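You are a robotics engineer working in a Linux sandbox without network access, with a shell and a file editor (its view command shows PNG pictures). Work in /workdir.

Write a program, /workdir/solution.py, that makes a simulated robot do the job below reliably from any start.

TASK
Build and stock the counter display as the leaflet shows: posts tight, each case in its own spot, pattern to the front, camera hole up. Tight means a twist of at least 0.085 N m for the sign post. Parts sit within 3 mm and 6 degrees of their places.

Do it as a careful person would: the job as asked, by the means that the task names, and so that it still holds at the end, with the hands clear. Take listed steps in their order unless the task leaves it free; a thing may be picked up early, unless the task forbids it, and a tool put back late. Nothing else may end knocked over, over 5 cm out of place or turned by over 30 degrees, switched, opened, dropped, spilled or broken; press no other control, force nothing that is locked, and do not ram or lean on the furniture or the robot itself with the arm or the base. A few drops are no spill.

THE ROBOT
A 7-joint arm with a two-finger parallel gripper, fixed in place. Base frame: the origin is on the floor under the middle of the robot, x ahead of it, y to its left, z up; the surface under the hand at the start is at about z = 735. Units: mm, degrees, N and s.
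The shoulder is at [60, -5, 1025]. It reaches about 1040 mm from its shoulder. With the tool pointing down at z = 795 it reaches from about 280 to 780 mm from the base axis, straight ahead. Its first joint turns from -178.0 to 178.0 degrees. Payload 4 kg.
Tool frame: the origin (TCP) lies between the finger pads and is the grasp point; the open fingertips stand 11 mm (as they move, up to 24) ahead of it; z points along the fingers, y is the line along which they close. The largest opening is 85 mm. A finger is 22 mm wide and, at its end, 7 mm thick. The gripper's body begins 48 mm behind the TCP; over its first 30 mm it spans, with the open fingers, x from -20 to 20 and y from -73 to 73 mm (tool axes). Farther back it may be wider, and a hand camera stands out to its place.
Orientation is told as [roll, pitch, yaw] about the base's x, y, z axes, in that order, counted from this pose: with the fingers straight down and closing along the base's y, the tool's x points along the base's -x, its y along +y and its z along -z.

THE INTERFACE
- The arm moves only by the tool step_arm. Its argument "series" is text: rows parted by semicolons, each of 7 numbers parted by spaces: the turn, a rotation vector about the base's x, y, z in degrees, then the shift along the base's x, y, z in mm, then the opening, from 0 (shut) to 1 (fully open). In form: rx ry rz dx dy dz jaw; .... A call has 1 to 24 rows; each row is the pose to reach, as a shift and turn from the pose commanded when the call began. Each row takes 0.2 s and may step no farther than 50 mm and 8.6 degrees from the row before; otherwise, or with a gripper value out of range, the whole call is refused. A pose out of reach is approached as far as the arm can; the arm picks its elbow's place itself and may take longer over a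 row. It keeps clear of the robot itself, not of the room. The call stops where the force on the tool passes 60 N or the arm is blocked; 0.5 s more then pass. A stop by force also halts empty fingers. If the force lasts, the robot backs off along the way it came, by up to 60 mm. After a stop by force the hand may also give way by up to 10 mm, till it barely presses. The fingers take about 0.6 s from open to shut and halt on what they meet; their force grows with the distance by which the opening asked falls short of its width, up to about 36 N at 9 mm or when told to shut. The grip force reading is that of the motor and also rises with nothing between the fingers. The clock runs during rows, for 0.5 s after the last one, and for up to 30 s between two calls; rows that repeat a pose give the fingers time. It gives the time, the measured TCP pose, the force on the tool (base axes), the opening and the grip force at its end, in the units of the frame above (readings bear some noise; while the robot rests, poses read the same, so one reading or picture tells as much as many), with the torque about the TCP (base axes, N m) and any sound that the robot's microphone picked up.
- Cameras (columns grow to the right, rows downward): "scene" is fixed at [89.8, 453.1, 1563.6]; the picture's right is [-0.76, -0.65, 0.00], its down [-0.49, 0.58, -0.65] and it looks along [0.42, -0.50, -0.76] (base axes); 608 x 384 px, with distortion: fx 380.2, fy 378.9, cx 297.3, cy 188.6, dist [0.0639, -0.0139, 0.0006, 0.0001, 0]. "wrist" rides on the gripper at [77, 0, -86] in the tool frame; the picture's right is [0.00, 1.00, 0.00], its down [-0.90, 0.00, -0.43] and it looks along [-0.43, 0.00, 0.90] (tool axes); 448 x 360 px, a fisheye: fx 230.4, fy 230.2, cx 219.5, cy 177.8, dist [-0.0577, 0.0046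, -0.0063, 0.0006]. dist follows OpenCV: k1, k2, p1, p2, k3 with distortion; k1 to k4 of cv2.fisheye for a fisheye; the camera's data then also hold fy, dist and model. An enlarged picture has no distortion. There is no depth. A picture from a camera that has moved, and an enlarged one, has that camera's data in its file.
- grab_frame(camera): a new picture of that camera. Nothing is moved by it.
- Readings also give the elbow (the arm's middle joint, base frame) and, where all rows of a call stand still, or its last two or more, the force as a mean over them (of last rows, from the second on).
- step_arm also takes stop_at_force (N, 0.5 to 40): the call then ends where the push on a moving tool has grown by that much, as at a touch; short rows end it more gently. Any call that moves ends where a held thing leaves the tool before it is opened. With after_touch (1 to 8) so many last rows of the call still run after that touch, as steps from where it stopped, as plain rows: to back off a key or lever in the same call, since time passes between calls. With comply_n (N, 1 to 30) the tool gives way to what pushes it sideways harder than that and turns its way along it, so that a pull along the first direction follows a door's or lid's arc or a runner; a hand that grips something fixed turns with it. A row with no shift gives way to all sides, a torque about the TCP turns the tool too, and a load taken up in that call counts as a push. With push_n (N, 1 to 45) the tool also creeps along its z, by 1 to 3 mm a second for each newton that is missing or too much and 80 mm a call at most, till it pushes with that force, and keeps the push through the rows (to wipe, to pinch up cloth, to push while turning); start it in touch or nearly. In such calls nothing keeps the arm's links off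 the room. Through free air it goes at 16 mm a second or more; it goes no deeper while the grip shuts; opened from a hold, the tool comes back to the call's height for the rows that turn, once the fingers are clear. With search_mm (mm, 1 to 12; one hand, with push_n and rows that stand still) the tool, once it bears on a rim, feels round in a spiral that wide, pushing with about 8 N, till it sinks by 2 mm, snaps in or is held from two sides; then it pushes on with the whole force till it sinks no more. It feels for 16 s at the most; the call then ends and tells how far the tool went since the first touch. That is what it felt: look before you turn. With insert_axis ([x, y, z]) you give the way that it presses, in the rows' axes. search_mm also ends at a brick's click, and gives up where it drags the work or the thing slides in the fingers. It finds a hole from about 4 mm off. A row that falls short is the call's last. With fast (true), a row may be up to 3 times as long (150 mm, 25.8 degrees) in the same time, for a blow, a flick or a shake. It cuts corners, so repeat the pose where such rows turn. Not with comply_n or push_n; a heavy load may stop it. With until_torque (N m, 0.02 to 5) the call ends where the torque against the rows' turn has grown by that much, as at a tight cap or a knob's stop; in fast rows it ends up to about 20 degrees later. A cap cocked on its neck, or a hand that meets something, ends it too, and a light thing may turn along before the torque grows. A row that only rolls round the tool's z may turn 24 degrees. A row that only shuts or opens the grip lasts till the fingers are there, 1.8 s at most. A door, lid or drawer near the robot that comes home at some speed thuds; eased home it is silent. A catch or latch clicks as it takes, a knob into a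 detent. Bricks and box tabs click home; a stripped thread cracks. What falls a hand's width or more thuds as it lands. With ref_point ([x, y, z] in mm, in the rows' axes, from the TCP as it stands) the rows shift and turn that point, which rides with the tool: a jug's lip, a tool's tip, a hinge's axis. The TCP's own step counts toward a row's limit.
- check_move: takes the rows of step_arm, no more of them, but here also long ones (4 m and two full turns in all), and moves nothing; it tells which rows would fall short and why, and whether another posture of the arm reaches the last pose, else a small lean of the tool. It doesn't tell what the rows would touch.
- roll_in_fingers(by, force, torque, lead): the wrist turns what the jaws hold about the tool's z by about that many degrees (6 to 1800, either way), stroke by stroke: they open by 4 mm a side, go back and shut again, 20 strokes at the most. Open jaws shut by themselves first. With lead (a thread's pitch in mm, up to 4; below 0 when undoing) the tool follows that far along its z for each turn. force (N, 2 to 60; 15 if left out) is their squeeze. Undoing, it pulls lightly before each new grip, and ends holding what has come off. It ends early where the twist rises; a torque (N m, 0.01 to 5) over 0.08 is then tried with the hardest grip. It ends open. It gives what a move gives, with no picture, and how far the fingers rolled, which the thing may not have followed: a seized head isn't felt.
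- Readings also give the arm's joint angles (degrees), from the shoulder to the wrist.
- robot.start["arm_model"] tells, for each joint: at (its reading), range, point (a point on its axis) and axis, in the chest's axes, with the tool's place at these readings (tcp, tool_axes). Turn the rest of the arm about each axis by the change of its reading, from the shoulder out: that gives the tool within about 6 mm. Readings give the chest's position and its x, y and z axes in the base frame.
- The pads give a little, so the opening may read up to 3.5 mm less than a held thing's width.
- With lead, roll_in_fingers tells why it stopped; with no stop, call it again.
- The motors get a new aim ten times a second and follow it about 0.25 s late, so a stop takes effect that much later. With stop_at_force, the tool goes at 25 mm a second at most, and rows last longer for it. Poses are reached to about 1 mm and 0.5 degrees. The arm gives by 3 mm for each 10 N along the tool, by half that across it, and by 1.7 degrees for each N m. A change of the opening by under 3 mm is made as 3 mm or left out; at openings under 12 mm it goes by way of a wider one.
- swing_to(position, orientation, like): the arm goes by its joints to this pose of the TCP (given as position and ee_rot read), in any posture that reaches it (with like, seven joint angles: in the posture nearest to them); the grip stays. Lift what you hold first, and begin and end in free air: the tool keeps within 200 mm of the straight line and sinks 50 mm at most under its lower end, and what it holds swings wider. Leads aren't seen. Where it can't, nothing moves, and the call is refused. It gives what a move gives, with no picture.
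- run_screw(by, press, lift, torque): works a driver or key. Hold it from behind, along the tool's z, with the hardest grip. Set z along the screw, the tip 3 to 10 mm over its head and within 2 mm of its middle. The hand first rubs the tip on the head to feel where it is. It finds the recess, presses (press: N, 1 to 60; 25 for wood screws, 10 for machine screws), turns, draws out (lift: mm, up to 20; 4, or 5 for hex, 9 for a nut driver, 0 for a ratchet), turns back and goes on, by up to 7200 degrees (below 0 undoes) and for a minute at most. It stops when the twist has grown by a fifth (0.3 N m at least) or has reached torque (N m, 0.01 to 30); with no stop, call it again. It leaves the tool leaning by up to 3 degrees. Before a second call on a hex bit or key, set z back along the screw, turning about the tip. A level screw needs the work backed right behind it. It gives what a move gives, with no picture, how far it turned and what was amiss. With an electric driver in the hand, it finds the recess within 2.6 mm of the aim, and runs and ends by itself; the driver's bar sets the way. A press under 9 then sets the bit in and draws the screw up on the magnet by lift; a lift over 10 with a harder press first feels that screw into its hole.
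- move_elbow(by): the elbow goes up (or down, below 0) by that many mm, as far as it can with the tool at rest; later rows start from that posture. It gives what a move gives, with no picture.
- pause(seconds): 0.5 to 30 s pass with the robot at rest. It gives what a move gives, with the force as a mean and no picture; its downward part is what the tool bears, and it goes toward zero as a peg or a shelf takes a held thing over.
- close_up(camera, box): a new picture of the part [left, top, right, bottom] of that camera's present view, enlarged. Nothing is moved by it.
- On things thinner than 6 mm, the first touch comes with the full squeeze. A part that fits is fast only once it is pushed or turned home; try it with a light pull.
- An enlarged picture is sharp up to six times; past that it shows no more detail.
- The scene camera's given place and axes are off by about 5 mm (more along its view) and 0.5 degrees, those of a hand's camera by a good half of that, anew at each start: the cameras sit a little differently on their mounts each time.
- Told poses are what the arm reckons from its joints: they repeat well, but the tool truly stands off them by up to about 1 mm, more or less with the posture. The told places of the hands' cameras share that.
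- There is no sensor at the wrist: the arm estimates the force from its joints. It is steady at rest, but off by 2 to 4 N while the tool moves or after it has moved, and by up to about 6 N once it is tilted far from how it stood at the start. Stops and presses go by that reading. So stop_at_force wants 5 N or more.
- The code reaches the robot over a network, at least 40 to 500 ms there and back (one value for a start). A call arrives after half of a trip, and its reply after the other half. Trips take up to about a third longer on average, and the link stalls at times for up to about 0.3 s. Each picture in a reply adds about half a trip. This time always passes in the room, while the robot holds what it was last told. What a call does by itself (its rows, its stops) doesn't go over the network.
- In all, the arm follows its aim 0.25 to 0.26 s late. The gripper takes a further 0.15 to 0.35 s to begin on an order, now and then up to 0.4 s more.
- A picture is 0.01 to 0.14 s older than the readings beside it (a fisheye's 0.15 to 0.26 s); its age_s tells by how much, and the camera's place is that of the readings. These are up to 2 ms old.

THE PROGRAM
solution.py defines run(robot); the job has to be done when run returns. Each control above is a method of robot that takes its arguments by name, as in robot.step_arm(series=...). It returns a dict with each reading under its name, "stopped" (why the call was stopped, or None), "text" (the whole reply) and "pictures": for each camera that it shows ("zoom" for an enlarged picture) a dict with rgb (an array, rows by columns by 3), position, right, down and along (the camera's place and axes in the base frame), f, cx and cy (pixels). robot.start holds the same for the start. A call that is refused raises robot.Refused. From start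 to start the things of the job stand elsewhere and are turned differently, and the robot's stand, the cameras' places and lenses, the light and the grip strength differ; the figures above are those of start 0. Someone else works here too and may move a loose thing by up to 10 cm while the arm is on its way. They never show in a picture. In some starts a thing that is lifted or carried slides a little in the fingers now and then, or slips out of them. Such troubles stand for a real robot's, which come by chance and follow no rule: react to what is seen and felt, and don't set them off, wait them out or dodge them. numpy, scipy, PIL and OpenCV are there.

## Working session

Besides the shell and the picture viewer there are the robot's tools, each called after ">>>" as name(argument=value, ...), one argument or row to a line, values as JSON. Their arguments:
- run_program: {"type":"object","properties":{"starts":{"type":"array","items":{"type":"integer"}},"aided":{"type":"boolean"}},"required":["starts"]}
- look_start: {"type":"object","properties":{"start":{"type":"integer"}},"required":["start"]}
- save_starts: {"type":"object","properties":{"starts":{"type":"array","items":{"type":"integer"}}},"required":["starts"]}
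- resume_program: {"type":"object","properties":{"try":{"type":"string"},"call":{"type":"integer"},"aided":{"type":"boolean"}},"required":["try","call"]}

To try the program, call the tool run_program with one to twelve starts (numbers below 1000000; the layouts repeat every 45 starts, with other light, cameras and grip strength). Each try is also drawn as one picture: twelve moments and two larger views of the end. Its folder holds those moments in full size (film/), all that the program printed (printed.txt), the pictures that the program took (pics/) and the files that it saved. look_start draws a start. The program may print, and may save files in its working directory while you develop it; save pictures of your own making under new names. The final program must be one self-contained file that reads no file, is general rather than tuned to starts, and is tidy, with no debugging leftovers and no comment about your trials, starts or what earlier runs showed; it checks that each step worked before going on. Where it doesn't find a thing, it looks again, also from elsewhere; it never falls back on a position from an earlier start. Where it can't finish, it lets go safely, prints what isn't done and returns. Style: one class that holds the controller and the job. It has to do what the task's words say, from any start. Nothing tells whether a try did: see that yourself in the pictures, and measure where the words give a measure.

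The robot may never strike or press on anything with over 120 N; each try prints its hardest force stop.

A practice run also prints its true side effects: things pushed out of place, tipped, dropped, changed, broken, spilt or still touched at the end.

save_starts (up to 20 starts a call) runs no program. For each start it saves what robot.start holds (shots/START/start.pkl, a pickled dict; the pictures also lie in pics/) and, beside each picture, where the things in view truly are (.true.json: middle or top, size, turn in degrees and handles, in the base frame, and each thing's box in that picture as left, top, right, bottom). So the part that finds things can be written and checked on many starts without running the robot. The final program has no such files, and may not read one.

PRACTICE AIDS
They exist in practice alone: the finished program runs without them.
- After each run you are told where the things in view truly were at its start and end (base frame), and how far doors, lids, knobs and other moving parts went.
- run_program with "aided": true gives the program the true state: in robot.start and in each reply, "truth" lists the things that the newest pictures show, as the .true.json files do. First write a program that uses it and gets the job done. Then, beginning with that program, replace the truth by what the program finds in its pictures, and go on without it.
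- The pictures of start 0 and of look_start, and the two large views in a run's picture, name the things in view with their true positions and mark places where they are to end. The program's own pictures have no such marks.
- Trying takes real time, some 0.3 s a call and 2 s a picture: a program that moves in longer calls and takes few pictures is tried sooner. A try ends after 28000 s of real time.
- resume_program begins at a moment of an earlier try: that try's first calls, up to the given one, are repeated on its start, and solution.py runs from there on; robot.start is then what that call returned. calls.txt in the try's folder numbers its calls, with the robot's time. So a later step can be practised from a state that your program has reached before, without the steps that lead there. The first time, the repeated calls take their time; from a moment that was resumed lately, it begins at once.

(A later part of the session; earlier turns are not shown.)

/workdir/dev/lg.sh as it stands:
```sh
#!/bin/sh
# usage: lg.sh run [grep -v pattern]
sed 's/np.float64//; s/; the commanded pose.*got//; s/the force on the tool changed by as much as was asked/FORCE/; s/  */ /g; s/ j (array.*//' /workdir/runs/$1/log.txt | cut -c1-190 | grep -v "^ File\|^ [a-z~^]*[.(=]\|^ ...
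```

>>> run_program(
  starts=[46,53,59,61,63,64,45,48],
)

```text
start 46: the program ran to its end; ended at 1623 s after 645 calls; force stops 0; side effects: none; picture: runs/045_start46/film.png
truly, at the start (base frame, mm): display plinth middle [371.0, 379.0, 756.0], turned -45.0 degrees; white riser middle [510.0, 52.0, 774.0], turned -52.0 degrees; white riser middle [397.0, 69.0, 774.0], turned 0.0 degrees; display shelf middle [260.0, 270.0, 749.0], turned -45.0 degrees; header sign middle [627.0, 133.0, 782.0], turned 45.0 degrees; yellow price card middle [493.0, 162.0, 770.0], turned -45.0 degrees; red offer card middle [529.0, 197.0, 770.0], turned -45.0 degrees; purple case holder middle [90.0, 425.0, 754.0], turned 125.0 degrees; teal wave phone case middle [92.0, 630.0, 822.0], turned -45.0 degrees; purple case holder middle [117.0, 465.0, 754.0], turned -45.0 degrees; orange dotted phone case middle [-15.0, 525.0, 822.0], turned -45.0 degrees; purple case holder middle [153.0, 501.0, 754.0], turned -45.0 degrees; yellow star phone case middle [128.0, 665.0, 822.0], turned -45.0 degrees; purple case holder middle [188.0, 536.0, 754.0], turned -45.0 degrees; white heart phone case middle [21.0, 560.0, 822.0], turned -45.0 degrees; purple case holder middle [224.0, 571.0, 754.0], turned -45.0 degrees
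truly, at the end (base frame, mm): display plinth middle [372.0, 379.0, 756.0], turned -45.0 degrees; white riser middle [497.0, 293.0, 792.0], turned -46.0 degrees; white riser middle [472.0, 87.0, 750.0], turned -170.0 degrees; display shelf middle [260.0, 270.0, 749.0], turned -45.0 degrees; header sign middle [423.0, 429.0, 1019.0], turned 135.0 degrees; yellow price card middle [270.0, 384.0, 772.0], turned -45.0 degrees; red offer card middle [377.0, 279.0, 772.0], turned -45.0 degrees; purple case holder middle [90.0, 425.0, 754.0], turned 125.0 degrees; teal wave phone case middle [92.0, 630.0, 822.0], turned -45.0 degrees; purple case holder middle [117.0, 465.0, 754.0], turned -45.0 degrees; orange dotted phone case middle [-15.0, 525.0, 822.0], turned -45.0 degrees; purple case holder middle [153.0, 501.0, 754.0], turned -45.0 degrees; yellow star phone case middle [128.0, 665.0, 822.0], turned -45.0 degrees; purple case holder middle [421.0, 287.0, 772.0], turned -45.0 degrees; white heart phone case middle [280.0, 430.0, 842.0], turned -45.0 degrees; purple case holder middle [350.0, 358.0, 772.0], turned -45.0 degrees
2 riser [114] LEFT riser: the part slipped out
2 riser [123] found [ 295. -109.   -8.] up [-0.01 -1.   -0.02]
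2 riser [136] cost 229 parks [144] LEFT riser: the fingers did not close on the part
2 riser [156] SHORT [33.0, 49.6, -34.0, 145.0, 104.4, 75.2, 16.5] [159] SHORT [33.2, 47.4, -29.7, 145.1, 106.9, 71.3, 17.3] [162] SHORT [28.3, 48.8, -34.8, 145.1, 106.9, 75.1, 19.3] riser: the arm falls short
2 riser [171] SHORT [24.6, 56.5, -47.5, 145.0, 102.7, 87.9, 19.0] [174] SHORT [25.6, 52.0, -41.1, 144.8, 105.1, 80.8, 20.2] [177] SHORT [27.5, 49.5, -36.0, 144.8, 106.7, 76.3, 20.0] riser: the arm falls short
2 riser [186] SHORT [23.8, 56.8, -48.4, 145.0, 102.5, 88.5, 19.4] [189] SHORT [27.5, 50.5, -38.0, 144.9, 105.5, 78.1, 19.5] [192] SHORT [27.7, 49.3, -35.8, 145.2, 107.1, 76.3, 19.1] riser: the arm falls short
2 riser [201] SHORT [21.8, 58.5, -51.8, 145.0, 102.2, 91.2, 20.1] [204] SHORT [26.1, 51.5, -40.3, 145.0, 105.3, 80.1, 19.7] [207] SHORT [28.7, 48.6, -34.1, 145.0, 107.2, 74.6, 19.3] riser: the arm falls short
2 riser [216] SHORT [36.3, 47.9, -29.4, 145.0, 105.0, 71.2, 15.7] [219] SHORT [34.2, 46.8, -28.3, 145.0, 107.0, 70.1, 17.2] [222] SHORT [36.0, 45.3, -23.9, 145.2, 108.7, 66.8, 16.8] riser: the arm falls short
16 case [450] slid [-1.3 -0.1 -0.6  0.4  3.9  0.7]
19 card [558] LEFT card: the part slipped out
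19 card [566] found [240. -18. -13.] up [-0.01 -0.03  1.  ]
not done: [2, 4, 5, 6, 7, 12, 13, 14] calls 645

start 53: the program ran to its end; ended at 2038 s after 1046 calls; force stops 0; side effects: none; picture: runs/045_start53/film.png
truly, at the start (base frame, mm): display plinth middle [403.0, 410.0, 756.0], turned -45.0 degrees; white riser middle [452.0, 115.0, 774.0], turned 63.0 degrees; white riser middle [520.0, 110.0, 774.0], turned -59.0 degrees; display shelf middle [293.0, 301.0, 749.0], turned -45.0 degrees; header sign middle [661.0, 166.0, 782.0], turned 45.0 degrees; yellow price card middle [527.0, 194.0, 770.0], turned -45.0 degrees; red offer card middle [562.0, 230.0, 770.0], turned -45.0 degrees; purple case holder middle [113.0, 460.0, 754.0], turned -45.0 degrees; teal wave phone case middle [122.0, 660.0, 822.0], turned -45.0 degrees; purple case holder middle [148.0, 495.0, 754.0], turned -45.0 degrees; orange dotted phone case middle [16.0, 553.0, 822.0], turned -45.0 degrees; purple case holder middle [184.0, 530.0, 754.0], turned -45.0 degrees; yellow star phone case middle [158.0, 695.0, 822.0], turned -45.0 degrees; purple case holder middle [219.0, 566.0, 754.0], turned -45.0 degrees; white heart phone case middle [51.0, 589.0, 822.0], turned -45.0 degrees; purple case holder middle [413.0, 674.0, 748.0], turned 105.0 degrees
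truly, at the end (base frame, mm): display plinth middle [408.0, 411.0, 756.0], turned -47.0 degrees; white riser middle [327.0, 539.0, 792.0], turned 133.0 degrees; white riser middle [531.0, 319.0, 792.0], turned -47.0 degrees; display shelf middle [429.0, 429.0, 827.0], turned 133.0 degrees; header sign middle [461.0, 460.0, 1019.0], turned 133.0 degrees; yellow price card middle [308.0, 419.0, 772.0], turned -48.0 degrees; red offer card middle [410.0, 309.0, 772.0], turned -47.0 degrees; purple case holder middle [319.0, 464.0, 772.0], turned 133.0 degrees; teal wave phone case middle [361.0, 503.0, 912.0], turned -47.0 degrees; purple case holder middle [497.0, 356.0, 842.0], turned -47.0 degrees; orange dotted phone case middle [428.0, 429.0, 912.0], turned -47.0 degrees; purple case holder middle [428.0, 429.0, 842.0], turned 133.0 degrees; yellow star phone case middle [497.0, 356.0, 912.0], turned -47.0 degrees; purple case holder middle [361.0, 503.0, 842.0], turned 132.0 degrees; white heart phone case middle [318.0, 464.0, 842.0], turned -47.0 degrees; purple case holder middle [386.0, 390.0, 772.0], turned -47.0 degrees
0 post [2] SHORT [92.1, 10.7, -10.7, 91.3, 2.1, 78.1, 76.5] [5] SHORT [92.1, 10.7, -10.7, 91.3, 2.1, 78.1, 76.5] [8] SHORT [92.1, 10.7, -10.7, 91.3, 2.1, 78.1, 76.5] [12] SHORT [92.1, 10.7, -10.7, 91.3, 2.1, 78.1, 76.5] [15] SHORT [92.1, 10.7, -10.7, 91.3, 2.1, 78.1, 76.5] [18] SHORT [92.1, 10.7, -10.7, 91.3, 2.1, 78.1, 76.5] [22] SHORT [92.2, 10.7, -10.8, 91.2, 2.2, 78.1, 76.3]
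1 post [144] slid [  3.4  -0.4 -21.1   0.7   1.8   0. ] [156] caught 10 [166] caught 10 [179] caught 10 post: a move was stopped: stopped in row 8: the force on the tool chan
4 shelf [327] slid [-0.4  0.6 -3.7  0.1 -0.   0.2]
10 holder [524] cost 104
12 case [611] caught 15 [612] search>5
13 case case: the way was stopped: stopped in row 13: the arm was blocked (arm
13 case [666] caught 7 [667] search>-4ok
not done: [] calls 981

start 59: the program ran to its end; ended at 1655 s after 785 calls; force stops 0; side effects: none; picture: runs/045_start59/film.png
truly, at the start (base frame, mm): display plinth middle [480.0, 279.0, 756.0], turned -45.0 degrees; white riser middle [583.0, -59.0, 774.0], turned 154.0 degrees; white riser middle [524.0, -36.0, 774.0], turned 110.0 degrees; display shelf middle [370.0, 170.0, 749.0], turned -45.0 degrees; header sign middle [738.0, 35.0, 782.0], turned 45.0 degrees; yellow price card middle [604.0, 63.0, 770.0], turned -45.0 degrees; red offer card middle [639.0, 99.0, 770.0], turned -45.0 degrees; purple case holder middle [197.0, 334.0, 754.0], turned 131.0 degrees; teal wave phone case middle [200.0, 529.0, 822.0], turned -45.0 degrees; purple case holder middle [226.0, 365.0, 754.0], turned -45.0 degrees; orange dotted phone case middle [94.0, 423.0, 822.0], turned -45.0 degrees; purple case holder middle [261.0, 400.0, 754.0], turned -45.0 degrees; yellow star phone case middle [235.0, 564.0, 822.0], turned -45.0 degrees; purple case holder middle [297.0, 435.0, 754.0], turned -45.0 degrees; white heart phone case middle [129.0, 459.0, 822.0], turned -45.0 degrees; purple case holder middle [574.0, 463.0, 748.0], turned 161.0 degrees
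truly, at the end (base frame, mm): display plinth middle [481.0, 280.0, 756.0], turned -45.0 degrees; white riser middle [607.0, 194.0, 792.0], turned -45.0 degrees; white riser middle [394.0, 406.0, 792.0], turned -45.0 degrees; display shelf middle [500.0, 301.0, 827.0], turned 135.0 degrees; header sign middle [531.0, 331.0, 1019.0], turned 135.0 degrees; yellow price card middle [379.0, 283.0, 772.0], turned -45.0 degrees; red offer card middle [485.0, 179.0, 772.0], turned -45.0 degrees; purple case holder middle [459.0, 259.0, 772.0], turned -45.0 degrees; teal wave phone case middle [430.0, 372.0, 912.0], turned -45.0 degrees; purple case holder middle [530.0, 188.0, 772.0], turned -45.0 degrees; orange dotted phone case middle [499.0, 301.0, 912.0], turned -45.0 degrees; purple case holder middle [389.0, 329.0, 772.0], turned -45.0 degrees; yellow star phone case middle [571.0, 231.0, 912.0], turned -44.0 degrees; purple case holder middle [571.0, 230.0, 842.0], turned -44.0 degrees; white heart phone case middle [389.0, 329.0, 842.0], turned -45.0 degrees; purple case holder middle [429.0, 371.0, 842.0], turned 135.0 degrees
1 post [82] caught 13
13 case [508] caught 7 [509] search>-6ok
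14 case [559] caught 12 [560] search>-1ok
not done: [] calls 785

start 61: the program ran to its end; ended at 1882 s after 791 calls; force stops 0; side effects: none; picture: runs/045_start61/film.png
truly, at the start (base frame, mm): display plinth middle [439.0, 316.0, 756.0], turned -45.0 degrees; white riser middle [588.0, -30.0, 774.0], turned 71.0 degrees; white riser middle [529.0, -11.0, 774.0], turned 150.0 degrees; display shelf middle [329.0, 206.0, 749.0], turned -45.0 degrees; header sign middle [697.0, 71.0, 782.0], turned 45.0 degrees; yellow price card middle [562.0, 100.0, 770.0], turned -45.0 degrees; red offer card middle [598.0, 135.0, 770.0], turned -45.0 degrees; purple case holder middle [147.0, 346.0, 754.0], turned -56.0 degrees; teal wave phone case middle [159.0, 566.0, 822.0], turned -45.0 degrees; purple case holder middle [185.0, 401.0, 754.0], turned -45.0 degrees; orange dotted phone case middle [53.0, 460.0, 822.0], turned -45.0 degrees; purple case holder middle [228.0, 427.0, 754.0], turned 124.0 degrees; yellow star phone case middle [194.0, 601.0, 822.0], turned -45.0 degrees; purple case holder middle [256.0, 472.0, 754.0], turned -45.0 degrees; white heart phone case middle [88.0, 495.0, 822.0], turned -45.0 degrees; purple case holder middle [429.0, 561.0, 751.0], turned 21.0 degrees
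truly, at the end (base frame, mm): display plinth middle [441.0, 317.0, 756.0], turned -45.0 degrees; white riser middle [354.0, 443.0, 792.0], turned -45.0 degrees; display shelf middle [460.0, 338.0, 827.0], turned 135.0 degrees; header sign middle [491.0, 368.0, 1019.0], turned 135.0 degrees; yellow price card middle [339.0, 322.0, 772.0], turned -45.0 degrees; red offer card middle [446.0, 216.0, 772.0], turned -45.0 degrees; purple case holder middle [532.0, 267.0, 842.0], turned -45.0 degrees; teal wave phone case middle [389.0, 408.0, 912.0], turned -44.0 degrees; purple case holder middle [348.0, 366.0, 772.0], turned -45.0 degrees; orange dotted phone case middle [460.0, 338.0, 912.0], turned -45.0 degrees; purple case holder middle [419.0, 295.0, 772.0], turned 135.0 degrees; yellow star phone case middle [532.0, 268.0, 912.0], turned -45.0 degrees; purple case holder middle [490.0, 226.0, 772.0], turned -45.0 degrees; white heart phone case middle [348.0, 366.0, 842.0], turned -45.0 degrees; purple case holder middle [389.0, 408.0, 842.0], turned -45.0 degrees; blue flower phone case middle [419.0, 295.0, 842.0], turned -45.0 degrees
7 holder [296] caught 7
13 case [509] caught 7 [510] search>-6ok
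18 card [698] slid [ 0.   0.8 -4.2  0.1 -0.   0. ]
not done: [] calls 791

start 63: the program ran to its end; ended at 1977 s after 887 calls; force stops 0; side effects: none; picture: runs/045_start63/film.png
truly, at the start (base frame, mm): display plinth middle [441.0, 383.0, 756.0], turned -45.0 degrees; white riser middle [467.0, 76.0, 774.0], turned -47.0 degrees; white riser middle [549.0, 68.0, 774.0], turned -25.0 degrees; display shelf middle [332.0, 273.0, 749.0], turned -45.0 degrees; header sign middle [700.0, 139.0, 782.0], turned 45.0 degrees; yellow price card middle [565.0, 167.0, 770.0], turned -45.0 degrees; red offer card middle [601.0, 203.0, 770.0], turned -45.0 degrees; purple case holder middle [151.0, 432.0, 754.0], turned -45.0 degrees; teal wave phone case middle [160.0, 632.0, 822.0], turned -45.0 degrees; purple case holder middle [186.0, 467.0, 754.0], turned -45.0 degrees; orange dotted phone case middle [54.0, 525.0, 822.0], turned -45.0 degrees; purple case holder middle [222.0, 503.0, 754.0], turned -45.0 degrees; yellow star phone case middle [195.0, 667.0, 822.0], turned -45.0 degrees; purple case holder middle [270.0, 561.0, 754.0], turned 69.0 degrees; white heart phone case middle [89.0, 561.0, 822.0], turned -45.0 degrees; purple case holder middle [569.0, 546.0, 748.0], turned -123.0 degrees
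truly, at the end (base frame, mm): display plinth middle [443.0, 384.0, 756.0], turned -45.0 degrees; white riser middle [358.0, 510.0, 792.0], turned 135.0 degrees; white riser middle [568.0, 297.0, 792.0], turned -45.0 degrees; display shelf middle [463.0, 403.0, 827.0], turned 135.0 degrees; header sign middle [495.0, 434.0, 1019.0], turned 135.0 degrees; yellow price card middle [343.0, 390.0, 772.0], turned -45.0 degrees; red offer card middle [448.0, 282.0, 772.0], turned -45.0 degrees; purple case holder middle [422.0, 363.0, 772.0], turned 134.0 degrees; teal wave phone case middle [392.0, 474.0, 912.0], turned -45.0 degrees; purple case holder middle [351.0, 434.0, 772.0], turned 134.0 degrees; orange dotted phone case middle [463.0, 403.0, 912.0], turned -45.0 degrees; purple case holder middle [533.0, 333.0, 842.0], turned -46.0 degrees; yellow star phone case middle [533.0, 333.0, 912.0], turned -46.0 degrees; purple case holder middle [463.0, 403.0, 842.0], turned -45.0 degrees; white heart phone case middle [351.0, 433.0, 842.0], turned -46.0 degrees; purple case holder middle [392.0, 474.0, 842.0], turned 135.0 degrees
10 holder [382] cost 176 parks [400] caught 14 [417] LEFT holder: the part slipped out
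10 holder [427] found [   1. -141.  -17.] up [0. 0. 1.]
12 case [547] caught 13 [548] search>-0ok
not done: [] calls 887

start 64: the program ran to its end; ended at 1987 s after 773 calls; force stops 0; side effects: none; picture: runs/045_start64/film.png
truly, at the start (base frame, mm): display plinth middle [403.0, 339.0, 756.0], turned -45.0 degrees; white riser middle [470.0, 74.0, 774.0], turned 23.0 degrees; white riser middle [518.0, -42.0, 774.0], turned -176.0 degrees; display shelf middle [293.0, 230.0, 749.0], turned -45.0 degrees; header sign middle [661.0, 95.0, 782.0], turned 45.0 degrees; yellow price card middle [527.0, 124.0, 770.0], turned -45.0 degrees; red offer card middle [562.0, 159.0, 770.0], turned -45.0 degrees; purple case holder middle [113.0, 389.0, 754.0], turned -45.0 degrees; teal wave phone case middle [122.0, 589.0, 822.0], turned -45.0 degrees; purple case holder middle [148.0, 424.0, 754.0], turned -45.0 degrees; orange dotted phone case middle [16.0, 483.0, 822.0], turned -45.0 degrees; purple case holder middle [184.0, 460.0, 754.0], turned -45.0 degrees; yellow star phone case middle [158.0, 624.0, 822.0], turned -45.0 degrees; purple case holder middle [219.0, 495.0, 754.0], turned -45.0 degrees; white heart phone case middle [51.0, 518.0, 822.0], turned -45.0 degrees; purple case holder middle [515.0, 509.0, 748.0], turned 34.0 degrees
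truly, at the end (base frame, mm): display plinth middle [405.0, 343.0, 756.0], turned -44.0 degrees; white riser middle [317.0, 467.0, 792.0], turned 136.0 degrees; white riser middle [532.0, 258.0, 792.0], turned 136.0 degrees; display shelf middle [425.0, 362.0, 827.0], turned 136.0 degrees; header sign middle [454.0, 393.0, 1019.0], turned 136.0 degrees; yellow price card middle [302.0, 345.0, 772.0], turned -44.0 degrees; red offer card middle [411.0, 241.0, 772.0], turned -44.0 degrees; purple case holder middle [455.0, 251.0, 772.0], turned -45.0 degrees; teal wave phone case middle [353.0, 432.0, 912.0], turned -44.0 degrees; purple case holder middle [384.0, 321.0, 772.0], turned 136.0 degrees; orange dotted phone case middle [425.0, 362.0, 912.0], turned -44.0 degrees; purple case holder middle [312.0, 391.0, 772.0], turned 136.0 degrees; yellow star phone case middle [496.0, 293.0, 912.0], turned -45.0 degrees; purple case holder middle [496.0, 293.0, 842.0], turned -45.0 degrees; white heart phone case middle [313.0, 391.0, 842.0], turned -44.0 degrees; purple case holder middle [425.0, 362.0, 842.0], turned -44.0 degrees
14 case [544] caught 15 [545] search>15
18 card [698] slid [-0.1  2.  -1.7 -0.2 -3.5 -0.2]
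19 card [728] slid [-0.3  0.6 -3.  -0.1  0.  -0.2]
not done: [] calls 773

start 45: the program ran to its end; ended at 1796 s after 827 calls; force stops 0; side effects: none; picture: runs/045_start45/film.png
truly, at the start (base frame, mm): display plinth middle [475.0, -95.0, 756.0], turned -90.0 degrees; white riser middle [285.0, -403.0, 774.0], turned -167.0 degrees; white riser middle [270.0, -295.0, 774.0], turned -40.0 degrees; display shelf middle [320.0, -95.0, 749.0], turned -90.0 degrees; header sign middle [485.0, -450.0, 782.0], turned 0.0 degrees; yellow price card middle [410.0, -335.0, 770.0], turned -90.0 degrees; red offer card middle [460.0, -335.0, 770.0], turned -90.0 degrees; purple case holder middle [305.0, 145.0, 754.0], turned -90.0 degrees; teal wave phone case middle [453.0, 280.0, 822.0], turned -90.0 degrees; purple case holder middle [355.0, 145.0, 754.0], turned -90.0 degrees; orange dotted phone case middle [303.0, 280.0, 822.0], turned -90.0 degrees; purple case holder middle [405.0, 145.0, 754.0], turned -90.0 degrees; yellow star phone case middle [503.0, 280.0, 822.0], turned -90.0 degrees; purple case holder middle [466.0, 127.0, 754.0], turned 95.0 degrees; white heart phone case middle [353.0, 280.0, 822.0], turned -90.0 degrees; purple case holder middle [707.0, -73.0, 748.0], turned 80.0 degrees
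truly, at the end (base frame, mm): display plinth middle [477.0, -95.0, 756.0], turned -90.0 degrees; white riser middle [505.0, 55.0, 792.0], turned 90.0 degrees; display shelf middle [505.0, -95.0, 827.0], turned 90.0 degrees; header sign middle [548.0, -95.0, 1019.0], turned 90.0 degrees; yellow price card middle [409.0, -20.0, 772.0], turned -90.0 degrees; red offer card middle [408.0, -170.0, 772.0], turned -90.0 degrees; purple case holder middle [446.0, -195.0, 772.0], turned 89.0 degrees; teal wave phone case middle [505.0, 5.0, 912.0], turned -89.0 degrees; purple case holder middle [447.0, -95.0, 772.0], turned -90.0 degrees; orange dotted phone case middle [504.0, -96.0, 912.0], turned -90.0 degrees; purple case holder middle [447.0, 5.0, 772.0], turned -90.0 degrees; yellow star phone case middle [506.0, -195.0, 912.0], turned -90.0 degrees; purple case holder middle [505.0, 5.0, 842.0], turned -90.0 degrees; white heart phone case middle [446.0, 4.0, 842.0], turned -90.0 degrees; purple case holder middle [505.0, -95.0, 842.0], turned 90.0 degrees; blue flower phone case middle [446.0, -95.0, 842.0], turned -90.0 degrees
8 holder holder: the fingers did not close on the part
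12 case [498] caught 13 [499] search>-1ok
13 case [524] slid [-2.9 -0.7 -1.   0.4  1.1  1.2]
19 card [760] caught 7
17 case [789] SHORT [-60.6, 76.1, -125.9, 108.7, -117.3, -117.4, 175.4] [792] SHORT [-60.3, 76.0, -125.6, 108.2, -116.9, -117.5, 175.7] [795] SHORT [-60.1, 76.1, -125.3, 108.0, -116.6, -117.3, 175.4] case: the arm falls short [802] swing [71.2, -126.9, 104.6, -119.4]
not done: [] calls 827

start 48: the program ran to its end; ended at 1718 s after 811 calls; force stops 0; side effects: none; picture: runs/045_start48/film.png
truly, at the start (base frame, mm): display plinth middle [483.0, -170.0, 756.0], turned -90.0 degrees; white riser middle [320.0, -399.0, 774.0], turned -5.0 degrees; white riser middle [362.0, -522.0, 774.0], turned 4.0 degrees; display shelf middle [315.0, -177.0, 749.0], turned -89.0 degrees; header sign middle [491.0, -525.0, 782.0], turned 0.0 degrees; yellow price card middle [417.0, -410.0, 770.0], turned -90.0 degrees; red offer card middle [467.0, -410.0, 770.0], turned -90.0 degrees; purple case holder middle [314.0, 71.0, 754.0], turned -90.0 degrees; teal wave phone case middle [463.0, 205.0, 822.0], turned -90.0 degrees; purple case holder middle [364.0, 70.0, 754.0], turned -90.0 degrees; orange dotted phone case middle [313.0, 206.0, 822.0], turned -90.0 degrees; purple case holder middle [414.0, 70.0, 754.0], turned -90.0 degrees; yellow star phone case middle [513.0, 204.0, 822.0], turned -90.0 degrees; purple case holder middle [464.0, 70.0, 754.0], turned -90.0 degrees; white heart phone case middle [363.0, 205.0, 822.0], turned -90.0 degrees; purple case holder middle [687.0, -45.0, 748.0], turned -151.0 degrees
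truly, at the end (base frame, mm): display plinth middle [484.0, -171.0, 756.0], turned -90.0 degrees; white riser middle [512.0, -20.0, 792.0], turned 90.0 degrees; white riser middle [512.0, -320.0, 792.0], turned -90.0 degrees; display shelf middle [512.0, -170.0, 827.0], turned 90.0 degrees; header sign middle [555.0, -171.0, 1019.0], turned 90.0 degrees; yellow price card middle [416.0, -96.0, 772.0], turned -90.0 degrees; red offer card middle [417.0, -245.0, 772.0], turned -90.0 degrees; purple case holder middle [454.0, -270.0, 772.0], turned -91.0 degrees; teal wave phone case middle [511.0, -70.0, 912.0], turned -90.0 degrees; purple case holder middle [454.0, -170.0, 772.0], turned -90.0 degrees; orange dotted phone case middle [512.0, -171.0, 912.0], turned -91.0 degrees; purple case holder middle [454.0, -70.0, 772.0], turned 90.0 degrees; yellow star phone case middle [512.0, -271.0, 912.0], turned -91.0 degrees; purple case holder middle [512.0, -271.0, 842.0], turned -91.0 degrees; white heart phone case middle [454.0, -70.0, 842.0], turned -90.0 degrees; purple case holder middle [512.0, -171.0, 842.0], turned 89.0 degrees
4 shelf [191] caught 5 shelf: the fingers met something
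12 case [500] caught 15 [501] search>-1ok
14 case [585] caught 13 [586] search>-1ok
not done: [] calls 811
```

```bash
cd /workdir/dev; ./lg.sh 045_start46 "fit#" | sed -n '/step 2 riser/,/step 3 riser/p' | head -50; sed -n '136,162p' ../runs/045_start46/moves.txt | grep -v None | cut -c1-200
```

```text
=== step 2 riser white install
 take riser white hold [ 0. 0. 61.84 0. -0. 90. ] cost 0.2 tool [397.57 68.29 803.88 0. -0. 179.85]
 sank, left 0.1 F [0.8, -0.4, 1.8]
 taken width 46.0 force [-0.2, -0.3, -1.2] [11.4, 22.5, 0.3, 122.1, 0.0, 35.1, -11.4]
 [114] step_arm stopped: stopped in row 10: the held thing left the tool; the commanded pose is now the measured one [346.8, 197.5, 859.7] [-0.3, -0.3, 1.1]
riser: the part slipped out
=== step 2 riser white track_down
 NOTE found [ 295. -109. -8.] up [-0.01 -1. -0.02]
=== step 1 post None check
 inspected post [ 0. 0. 0. -0. -0. -0.] on plinth [85. 71. 0. -0. -0. -0.]
=== step 0 post None check
 inspected post [ 0. 0. 0. 0. 0. -0.] on plinth [-85. 71. 0. 0. 0. -0.]
=== step 2 riser white install
 take riser white hold [ 0. 23.2 60.6 -45.2 0. 90. ] cost 229.4 parks tool [440.22 99.11 773.1 -20.97 -43.71 -6.42]
 NOTE cost 229 parks
 sank, left -0.1 F [1.1, 0.1, -0.8]
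 [144] step_arm stopped: stopped in row 2: the held thing left the tool; the commanded pose is now the measured one [439.8, 99.1, 773.5] [-1.2, 0.5, 1.2]
riser: the fingers did not close on the part
=== step 2 riser white install
 NOTE SHORT [33.0, 49.6, -34.0, 145.0, 104.4, 75.2, 16.5]
 NOTE SHORT [33.2, 47.4, -29.7, 145.1, 106.9, 71.3, 17.3]
 NOTE SHORT [28.3, 48.8, -34.8, 145.1, 106.9, 75.1, 19.3]
riser: the arm falls short
=== step 2 riser white install
 NOTE SHORT [24.6, 56.5, -47.5, 145.0, 102.7, 87.9, 19.0]
 NOTE SHORT [25.6, 52.0, -41.1, 144.8, 105.1, 80.8, 20.2]
 NOTE SHORT [27.5, 49.5, -36.0, 144.8, 106.7, 76.3, 20.0]
riser: the arm falls short
=== step 2 riser white install
 NOTE SHORT [23.8, 56.8, -48.4, 145.0, 102.5, 88.5, 19.4]
 NOTE SHORT [27.5, 50.5, -38.0, 144.9, 105.5, 78.1, 19.5]
 NOTE SHORT [27.7, 49.3, -35.8, 145.2, 107.1, 76.3, 19.1]
riser: the arm falls short
=== step 2 riser white install
 NOTE SHORT [21.8, 58.5, -51.8, 145.0, 102.2, 91.2, 20.1]
 NOTE SHORT [26.1, 51.5, -40.3, 145.0, 105.3, 80.1, 19.7]
 NOTE SHORT [28.7, 48.6, -34.1, 145.0, 107.2, 74.6, 19.3]
riser: the arm falls short
=== step 2 riser white install
 NOTE SHORT [36.3, 47.9, -29.4, 145.0, 105.0, 71.2, 15.7]
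 NOTE SHORT [34.2, 46.8, -28.3, 145.0, 107.0, 70.1, 17.2]
 NOTE SHORT [36.0, 45.3, -23.9, 145.2, 108.7, 66.8, 16.8]
riser: the arm falls short
=== step 3 riser white install
137 step_arm 601.4 [392.1, 122.3, 821.7] [-20.5, -45.1, 2.1] [2.4, 1.5, -3.1] 59.2 [47.4, 43.6, -18.3, 142.4, 95.4, 61.5, 14.9] 0.000 0.000 0.000 0.000 0.000 0.000 0.694 2
138 step_arm 604.0 [440.1, 99.4, 807.0] [-20.5, -45.1, 2.1] [0.7, 1.0, -1.8] 59.2 [38.9, 46.0, -14.1, 140.9, 107.1, 60.0, 15.6] 0.081 0.104 0.076 48.115 -23.065 -14.604 0.694 9
139 step_arm 605.3 [440.0, 99.4, 807.0] [-20.5, -45.1, 2.1] [0.8, 1.0, -1.9] 59.2 [38.9, 46.0, -14.1, 140.9, 107.1, 60.0, 15.6] 0.081 0.104 0.076 0.115 -0.165 0.096 0.694 3
140 step_arm 607.7 [439.8, 98.4, 799.1] [-20.5, -45.1, 2.1] [2.4, -0.3, -0.2] 59.2 [38.9, 47.7, -13.9, 140.9, 108.4, 60.7, 13.8] 0.000 0.000 0.000 0.215 -0.165 -7.904 0.694 8
141 step_arm 610.2 [440.7, 99.6, 799.0] [-20.5, -45.1, 2.1] [1.9, 0.2, -0.8] 59.2 [38.8, 47.7, -14.0, 140.7, 108.2, 60.6, 14.2] 0.000 0.000 0.000 0.415 0.835 -0.004 0.694 8
142 step_arm 612.7 [440.1, 99.1, 799.2] [-20.5, -45.1, 2.1] [1.6, -0.2, -0.3] 59.2 [38.8, 47.7, -14.0, 140.8, 108.3, 60.7, 14.0] 0.000 0.000 0.000 -0.485 -0.365 0.096 0.694 8
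143 step_arm 615.5 [440.1, 98.7, 773.0] [-20.5, -45.1, 2.1] [1.1, 0.1, -0.8] 59.2 [39.0, 53.3, -13.6, 140.2, 111.6, 63.1, 9.1] 0.000 0.000 0.000 0.119 0.013 -26.103 0.694 10
144 step_arm 616.8 [439.8, 99.1, 773.5] [-20.6, -45.1, 2.2] [-1.2, 0.5, 1.2] 34.8 [39.1, 53.2, -13.7, 140.2, 111.4, 63.0, 9.3] 0.000 0.000 0.000 0.000 0.000 0.000 0.400 2
145 step_arm 618.4 [439.8, 99.4, 773.6] [-20.5, -45.1, 2.1] [0.4, 0.0, -0.8] 41.5 [39.1, 53.2, -13.7, 140.2, 111.3, 63.0, 9.3] 0.000 0.000 0.000 0.000 0.000 0.000 0.492 2
146 step_arm 621.2 [439.7, 99.7, 795.5] [-20.5, -45.1, 2.1] [0.6, 0.8, -1.9] 41.5 [38.9, 48.5, -14.2, 140.7, 108.5, 61.2, 13.4] 0.000 -0.000 -0.000 0.000 0.000 22.000 0.492 10
147 step_arm 623.2 [439.6, 99.6, 820.2] [-20.5, -45.1, 2.1] [1.3, 0.4, -2.4] 41.5 [38.6, 43.2, -14.7, 140.9, 104.9, 59.1, 18.7] 0.000 -0.000 -0.000 0.000 0.000 25.000 0.492 6
148 step_arm 624.8 [439.6, 99.6, 820.1] [-20.5, -45.1, 2.1] [1.4, 0.4, -2.5] 84.8 [38.6, 43.2, -14.7, 140.9, 104.9, 59.1, 18.7] 0.000 0.000 0.000 0.000 0.000 0.000 1.000 2
149 step_arm 633.3 [390.2, 179.0, 808.3] [-20.6, -45.1, 2.1] [2.7, 0.1, -1.7] 84.8 [51.7, 46.6, -20.0, 133.0, 87.6, 63.1, 21.3] 0.081 0.104 0.076 -49.032 80.172 -12.064 1.000 6
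151 step_arm 635.3 [378.1, 123.4, 822.8] [-20.4, -44.7, 2.5] [1.5, 1.5, -0.3] 84.8 [48.9, 43.4, -19.8, 143.6, 93.7, 61.9, 13.7] 0.152 0.106 0.147 -12.344 -55.974 14.511 1.000 4
154 step_arm 647.5 [410.0, 167.0, 806.4] [-20.5, -45.1, 9.7] [1.1, -1.1, -1.2] 84.8 [47.8, 46.7, -18.3, 139.1, 101.8, 62.4, 17.4] -0.116 -0.313 7.191 31.933 43.591 -15.895 1.000 4
156 step_arm 649.6 [407.1, 128.6, 817.1] [-20.4, -45.0, 9.6] [1.6, 1.1, -1.6] 84.8 [33.0, 49.6, -34.0, 145.0, 104.4, 75.2, 16.5] -0.094 0.087 0.061 -5.085 -57.895 15.440 1.000 5
157 step_arm 651.6 [430.3, 137.7, 817.0] [-20.5, -45.1, 9.6] [-0.6, -0.1, -1.9] 84.8 [30.4, 48.8, -33.0, 141.4, 105.9, 73.2, 21.8] 0.000 0.000 0.000 23.439 8.696 0.000 1.000 6
158 move_elbow 653.4 [430.0, 137.7, 817.1] [-20.5, -45.1, 9.7] [1.7, 0.6, -1.9] 84.8 [45.0, 43.6, -12.6, 142.0, 108.7, 58.3, 16.9]  1
159 step_arm 654.7 [417.4, 122.5, 819.8] [-20.4, -45.0, 9.5] [1.3, 0.9, -0.8] 84.8 [33.2, 47.4, -29.7, 145.1, 106.9, 71.3, 17.3] -0.094 0.087 0.061 -25.085 -28.595 4.740 1.000 4
160 step_arm 656.7 [440.5, 130.7, 820.3] [-20.5, -45.1, 9.6] [-0.5, 0.2, -2.9] 84.8 [30.7, 46.5, -28.5, 141.4, 108.2, 69.1, 22.5] -0.000 -0.000 0.000 23.646 8.116 0.000 1.000 6
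161 move_elbow 658.2 [440.2, 130.6, 820.2] [-20.5, -45.1, 9.7] [0.8, 0.1, -2.2] 84.8 [39.9, 43.4, -15.7, 141.7, 110.1, 60.1, 19.1]  1
162 step_arm 659.8 [421.1, 118.0, 821.2] [-20.4, -45.0, 9.4] [1.6, 0.7, -0.7] 84.8 [28.3, 48.8, -34.8, 145.1, 106.9, 75.1, 19.3] -0.094 0.087 0.061 -35.285 -21.495 1.640 1.000 4
```

```bash
cd /workdir/dev; awk '$1>=735 && $1<=805' ../runs/045_start45/moves.txt | grep -v None | sed 's/, / /g' | cut -c1-175
```

```text
735 move_elbow 1645.5 [374.3 -281.2 865.7] [0.2 -16.8 0.0] [-1.6 2.0 -0.1] 85.3 [-82.9 30.7 -43.3 117.6 -162.0 -28.2 31.0]  1
736 step_arm 1647.1 [433.8 -335.2 866.3] [-0.1 -17.0 -0.3] [-1.3 -0.3 -0.6] 85.3 [-78.7 39.4 -44.7 103.2 -154.2 -36.1 24.4] -0.189 -0.203 -0.256 59.560 -53.714 0.210 1.000 5
737 move_elbow 1648.7 [433.8 -335.1 866.5] [-0.1 -17.1 -0.3] [-0.3 1.4 0.1] 85.3 [-71.6 35.5 -32.5 103.5 -169.0 -33.7 37.3]  1
740 step_arm 1650.9 [433.7 -335.2 866.4] [-0.1 -17.1 -0.3] [-0.3 1.3 0.1] 73.3 [-71.6 35.5 -32.5 103.5 -169.0 -33.7 37.3] 0.000 0.000 0.000 0.000 0.000 0.000 0.859 2
741 step_arm 1653.0 [455.1 -334.0 836.2] [-0.1 -16.5 -0.2] [-2.1 2.6 0.4] 73.3 [-69.8 40.9 -34.7 101.9 -159.8 -31.8 28.1] 0.106 0.635 0.136 21.436 0.912 -30.000 0.859 7
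742 step_arm 1654.4 [455.1 -334.3 827.4] [-0.1 -16.5 -0.2] [-0.3 1.2 -1.3] 73.3 [-71.5 42.9 -37.7 102.2 -154.1 -31.5 23.4] 0.103 0.035 0.036 0.036 -0.288 -8.243 0.859 4
743 step_arm 1656.6 [455.2 -334.6 820.4] [-0.1 -16.5 -0.2] [-0.3 1.2 -2.6] 73.3 [-71.2 43.6 -37.2 102.5 -153.5 -30.6 23.1] 0.000 0.000 0.000 0.036 0.012 -7.443 0.859 8
744 step_arm 1659.0 [455.3 -333.7 797.8] [-0.1 -16.4 -0.2] [-2.5 3.1 -1.3] 73.3 [-69.9 45.6 -35.1 103.4 -151.8 -27.3 21.8] 0.000 0.000 0.000 -0.064 0.315 -22.443 0.859 9
745 step_arm 1660.7 [455.3 -333.8 798.1] [-0.1 -16.4 -0.2] [-2.0 2.4 -1.5] 60.1 [-69.9 45.6 -35.1 103.4 -151.8 -27.4 21.9] 0.000 0.000 0.000 0.000 0.000 0.000 0.682 2
746 step_arm 1664.2 [455.5 -333.9 832.0] [-0.1 -16.4 -0.2] [0.5 3.3 -0.1] 60.1 [-72.1 42.7 -38.7 102.0 -153.6 -32.4 22.9] -0.000 -0.000 -0.000 0.000 0.000 34.000 0.682 14
747 step_arm 1666.4 [394.5 -282.2 857.4] [0.2 -16.8 -0.2] [0.2 1.0 -0.7] 60.1 [-81.5 34.4 -45.9 115.7 -153.6 -28.7 21.3] 0.092 -0.535 -0.019 -61.126 51.610 25.000 0.682 7
748 move_elbow 1668.0 [394.5 -282.3 857.4] [0.1 -16.8 -0.2] [-0.9 2.8 0.7] 60.1 [-72.9 30.1 -32.6 116.0 -171.7 -26.3 38.3]  1
749 step_arm 1670.4 [401.9 -170.6 830.2] [0.2 -16.8 -0.2] [-0.7 0.6 1.2] 60.1 [-58.9 27.8 -32.2 129.9 -153.6 -12.8 6.2] -0.098 -0.135 -0.077 7.687 112.128 -27.250 0.682 9
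750 move_elbow 1672.1 [401.9 -170.7 830.2] [0.1 -16.8 -0.2] [-0.5 2.1 -2.1] 60.1 [-53.7 26.3 -25.2 130.0 -170.4 -11.7 22.8]  1
753 step_arm 1674.5 [402.6 -169.5 813.2] [0.1 -17.4 -0.2] [-0.9 1.9 -0.7] 60.1 [-51.5 28.8 -22.6 131.6 -169.0 -6.9 21.9] 0.113 -0.122 -0.147 0.796 1.198 -16.348 0.682 5
756 step_arm 1676.6 [402.8 -169.6 820.9] [0.2 -16.7 -0.7] [-0.5 2.2 0.2] 60.1 [-51.8 27.6 -23.4 130.5 -169.4 -9.7 21.3] 0.089 0.494 -0.406 -0.040 -0.171 7.188 0.682 3
757 step_arm 1678.8 [402.2 -169.8 812.4] [0.3 -16.7 -0.7] [-1.0 1.9 -0.7] 60.1 [-53.1 29.4 -25.1 131.0 -157.7 -8.3 10.0] 0.000 0.000 0.000 -0.057 -0.076 -8.491 0.682 8
758 step_arm 1681.2 [403.0 -169.4 812.2] [0.3 -16.7 -0.7] [-0.6 1.7 -0.6] 60.1 [-53.9 29.8 -26.5 130.9 -152.6 -8.6 4.8] 0.000 0.000 0.000 0.542 0.036 0.008 0.682 8
759 step_arm 1683.6 [402.6 -169.9 811.9] [0.3 -16.7 -0.7] [0.4 3.1 -2.3] 60.1 [-54.2 29.9 -26.6 130.9 -152.2 -8.6 4.5] 0.000 0.000 0.000 -0.258 -0.364 0.208 0.682 8
760 step_arm 1685.4 [403.0 -170.1 808.2] [0.3 -16.7 -0.7] [1.0 1.7 -1.6] 60.1 [-53.4 30.3 -25.6 131.0 -151.7 -7.7 4.2] 0.000 0.000 0.000 0.141 0.136 -10.492 0.682 10
761 step_arm 1687.3 [402.4 -169.8 815.1] [0.2 -16.7 -0.7] [-1.3 1.1 -1.1] 60.1 [-54.8 29.5 -27.5 130.8 -152.2 -9.3 4.4] -0.108 -0.204 0.036 -0.440 0.429 6.188 0.682 6
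762 step_arm 1688.5 [402.8 -169.3 829.3] [0.1 -17.4 -0.7] [0.2 1.6 -1.8] 60.1 [-58.2 27.7 -31.5 130.6 -153.2 -11.4 5.2] -0.012 -0.205 0.065 0.161 0.128 14.788 0.682 3
763 move_elbow 1690.2 [402.8 -169.3 829.3] [0.1 -17.4 -0.7] [1.0 2.2 -0.8] 60.1 [-53.1 26.2 -24.6 130.7 -171.4 -10.3 23.3]  1
766 step_arm 1692.4 [402.5 -169.7 814.1] [0.3 -16.6 -0.7] [2.0 0.4 0.0] 60.1 [-50.8 28.6 -22.1 130.9 -170.2 -8.4 22.3] 0.129 0.493 0.125 -0.215 -0.258 -15.325 0.682 4
769 step_arm 1694.3 [403.0 -169.5 819.9] [0.3 -16.7 -0.7] [-1.5 1.1 0.4] 60.1 [-51.5 27.7 -23.0 130.5 -170.4 -9.6 22.2] -0.100 -0.299 -0.087 0.810 -0.014 5.904 0.682 3
770 step_arm 1696.6 [403.2 -169.8 812.2] [0.3 -16.7 -0.6] [-0.8 1.0 -1.3] 60.1 [-52.9 29.5 -25.0 130.8 -158.2 -8.4 10.6] -0.000 -0.000 -0.087 0.486 -0.302 -7.876 0.682 8
771 step_arm 1698.9 [404.4 -170.3 812.2] [0.3 -16.7 -0.9] [-0.9 2.1 -1.2] 60.1 [-53.7 29.9 -26.3 130.6 -153.2 -8.7 5.2] -0.000 -0.000 -0.187 0.286 -0.002 -0.176 0.682 8
772 step_arm 1701.3 [403.0 -169.3 812.2] [0.3 -16.7 -0.9] [-1.9 1.9 -0.4] 60.1 [-53.8 29.8 -26.4 130.9 -152.8 -8.6 4.9] 0.000 0.000 0.000 -0.914 0.509 -0.176 0.682 8
773 step_arm 1703.6 [403.4 -170.1 811.8] [0.3 -16.7 -0.9] [-1.2 2.1 -1.8] 60.1 [-53.9 29.9 -26.4 130.8 -152.5 -8.6 4.6] 0.000 0.000 0.000 0.486 -0.491 -0.176 0.682 8
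774 step_arm 1706.3 [403.7 -169.5 800.4] [0.3 -16.7 -0.9] [-0.7 1.4 -2.6] 60.1 [-51.3 31.2 -23.2 131.4 -151.5 -6.0 3.7] 0.000 0.000 0.000 0.085 0.309 -10.776 0.682 10
775 step_arm 1707.5 [403.7 -169.6 800.5] [0.3 -16.7 -0.9] [-0.7 1.3 -2.5] 67.1 [-51.3 31.2 -23.2 131.4 -151.5 -6.0 3.7] 0.000 0.000 0.000 0.000 0.000 0.000 0.789 2
776 step_arm 1710.1 [404.0 -169.8 822.6] [0.3 -16.7 -0.9] [-1.6 1.3 0.4] 67.1 [-56.3 28.7 -29.6 130.1 -152.9 -11.2 4.6] 0.000 0.000 -0.000 0.000 0.000 22.000 0.789 10
777 step_arm 1712.0 [403.3 -169.6 848.3] [0.3 -16.7 -0.9] [-0.9 2.5 0.0] 67.1 [-63.5 26.4 -38.8 128.5 -152.5 -17.3 3.6] 0.000 0.000 -0.000 0.000 0.000 25.000 0.789 6
778 step_arm 1713.4 [403.3 -169.5 848.1] [0.3 -16.7 -0.9] [-0.9 2.4 0.1] 85.3 [-63.5 26.4 -38.8 128.5 -152.5 -17.3 3.6] 0.000 0.000 0.000 0.000 0.000 0.000 1.000 2
781 step_arm 1718.4 [332.3 -134.6 873.0] [-8.3 -2.7 74.8] [-1.4 1.4 -0.3] 85.3 [-85.1 28.8 -71.5 132.2 -137.3 -36.9 58.1] -16.391 7.067 73.690 -71.731 35.421 25.000 1.000 18
782 move_elbow 1720.8 [331.9 -133.8 872.7] [-8.2 -2.7 74.8] [0.8 2.6 -0.6] 85.3 [-55.6 13.7 -28.6 133.0 -175.4 -27.5 98.8]  1
783 step_arm 1725.0 [371.1 -148.9 905.0] [0.0 0.1 150.0] [0.0 2.3 -1.9] 85.3 [-70.5 28.7 -61.8 116.0 -148.4 -53.9 142.1] -6.042 7.050 75.242 39.217 -14.587 32.481 1.000 18
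786 step_arm 1729.4 [374.5 -39.8 905.3] [0.2 0.3 -150.1] [-0.7 0.0 0.0] 85.3 [-62.6 44.1 -88.1 120.6 -130.8 -67.1 161.2] -0.000 0.105 60.000 3.153 108.584 0.032 1.000 15
789 step_arm 1732.2 [385.6 -123.4 971.5] [0.2 0.1 -125.2] [-0.9 1.3 0.4] 85.3 [-60.6 76.1 -125.9 108.7 -117.3 -117.4 175.4] -0.201 0.185 45.050 22.209 -150.986 120.847 1.000 1
790 step_arm 1733.2 [388.9 -123.2 972.2] [0.3 0.0 -125.2] [0.2 0.9 -0.6] 85.3 [-60.3 76.0 -125.6 108.2 -116.9 -117.5 175.7] 0.000 -0.000 -0.000 23.377 -8.861 0.000 1.000 6
791 move_elbow 1734.2 [388.8 -123.2 972.1] [0.3 0.0 -125.2] [0.3 0.8 -0.6] 85.3 [-60.3 76.0 -125.6 108.2 -116.9 -117.5 175.7]  1
792 step_arm 1735.0 [388.8 -123.2 972.1] [0.3 0.0 -125.2] [0.3 0.9 -0.6] 85.3 [-60.3 76.0 -125.6 108.2 -116.9 -117.5 175.7] -0.020 0.193 32.600 7.909 -67.586 54.047 1.000 9
793 step_arm 1736.1 [391.7 -122.9 970.9] [0.3 0.0 -125.7] [-0.5 -0.1 -0.2] 85.3 [-60.1 76.1 -125.2 108.0 -116.6 -117.3 175.4] -0.000 0.000 0.000 23.410 -8.773 0.000 1.000 6
794 move_elbow 1737.0 [391.6 -122.9 970.9] [0.3 0.0 -125.7] [-0.5 -0.1 -0.2] 85.3 [-60.1 76.1 -125.3 108.0 -116.6 -117.3 175.4]  1
795 step_arm 1737.9 [391.6 -122.9 970.9] [0.3 0.0 -125.7] [-0.5 -0.1 -0.2] 85.3 [-60.1 76.1 -125.3 108.0 -116.6 -117.3 175.4] -0.020 0.194 32.850 5.109 -67.886 55.247 1.000 9
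796 step_arm 1739.0 [394.5 -122.4 971.2] [0.7 -0.2 -125.7] [-1.0 2.7 0.0] 85.3 [-59.7 75.8 -125.0 107.8 -116.1 -117.2 175.4] -0.000 -0.000 -0.000 23.441 -8.690 0.000 1.000 6
797 move_elbow 1739.9 [394.4 -122.4 971.3] [0.8 -0.2 -125.7] [-1.0 2.9 0.0] 85.3 [-59.7 75.8 -125.0 107.8 -116.1 -117.2 175.4]  1
798 step_arm 1740.9 [394.4 -122.4 971.3] [0.7 -0.2 -125.7] [-1.1 2.8 -0.1] 85.3 [-59.7 75.8 -125.0 107.8 -116.1 -117.2 175.4] 0.000 0.000 0.000 0.000 0.000 0.000 1.000 2
799 step_arm 1742.8 [393.7 -120.9 985.2] [0.8 -0.1 -126.2] [1.1 0.7 0.9] 85.3 [-59.7 74.1 -125.6 106.4 -117.5 -117.6 175.3] 0.000 0.000 0.000 0.000 0.000 22.000 1.000 10
800 step_arm 1744.0 [392.1 -118.7 997.7] [0.8 -0.1 -126.2] [1.2 3.6 -0.4] 85.3 [-59.6 72.6 -126.2 105.2 -118.7 -117.9 175.4] -0.000 -0.000 -0.000 0.000 0.000 25.000 1.000 6
801 step_arm 1745.0 [392.1 -118.8 997.5] [0.8 -0.1 -126.2] [1.1 3.7 -0.4] 85.3 [-59.6 72.6 -126.2 105.2 -118.7 -118.0 175.4] 0.000 0.000 0.000 0.000 0.000 0.000 1.000 2
802 step_arm 1746.1 [391.6 -117.5 1008.0] [1.4 0.1 -126.7] [-1.2 1.5 0.4] 85.3 [-59.8 71.2 -126.9 104.6 -119.4 -118.0 175.0] -0.000 -0.000 -0.000 0.000 0.000 112.979 1.000 7
803 swing_to 1766.0 [436.9 -134.7 1110.4] [-0.1 0.2 160.1] [-1.9 1.1 0.0] 85.3 [-20.4 11.7 -0.7 81.4 0.1 86.7 -0.1]  1
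804 step_arm 1767.9 [403.2 -95.2 1026.2] [0.2 -0.3 -179.7] [0.6 1.3 -0.5] 85.3 [-19.3 8.5 -4.5 101.0 1.0 70.7 14.8] -0.064 0.215 19.900 -33.640 39.618 -84.294 1.000 6
```

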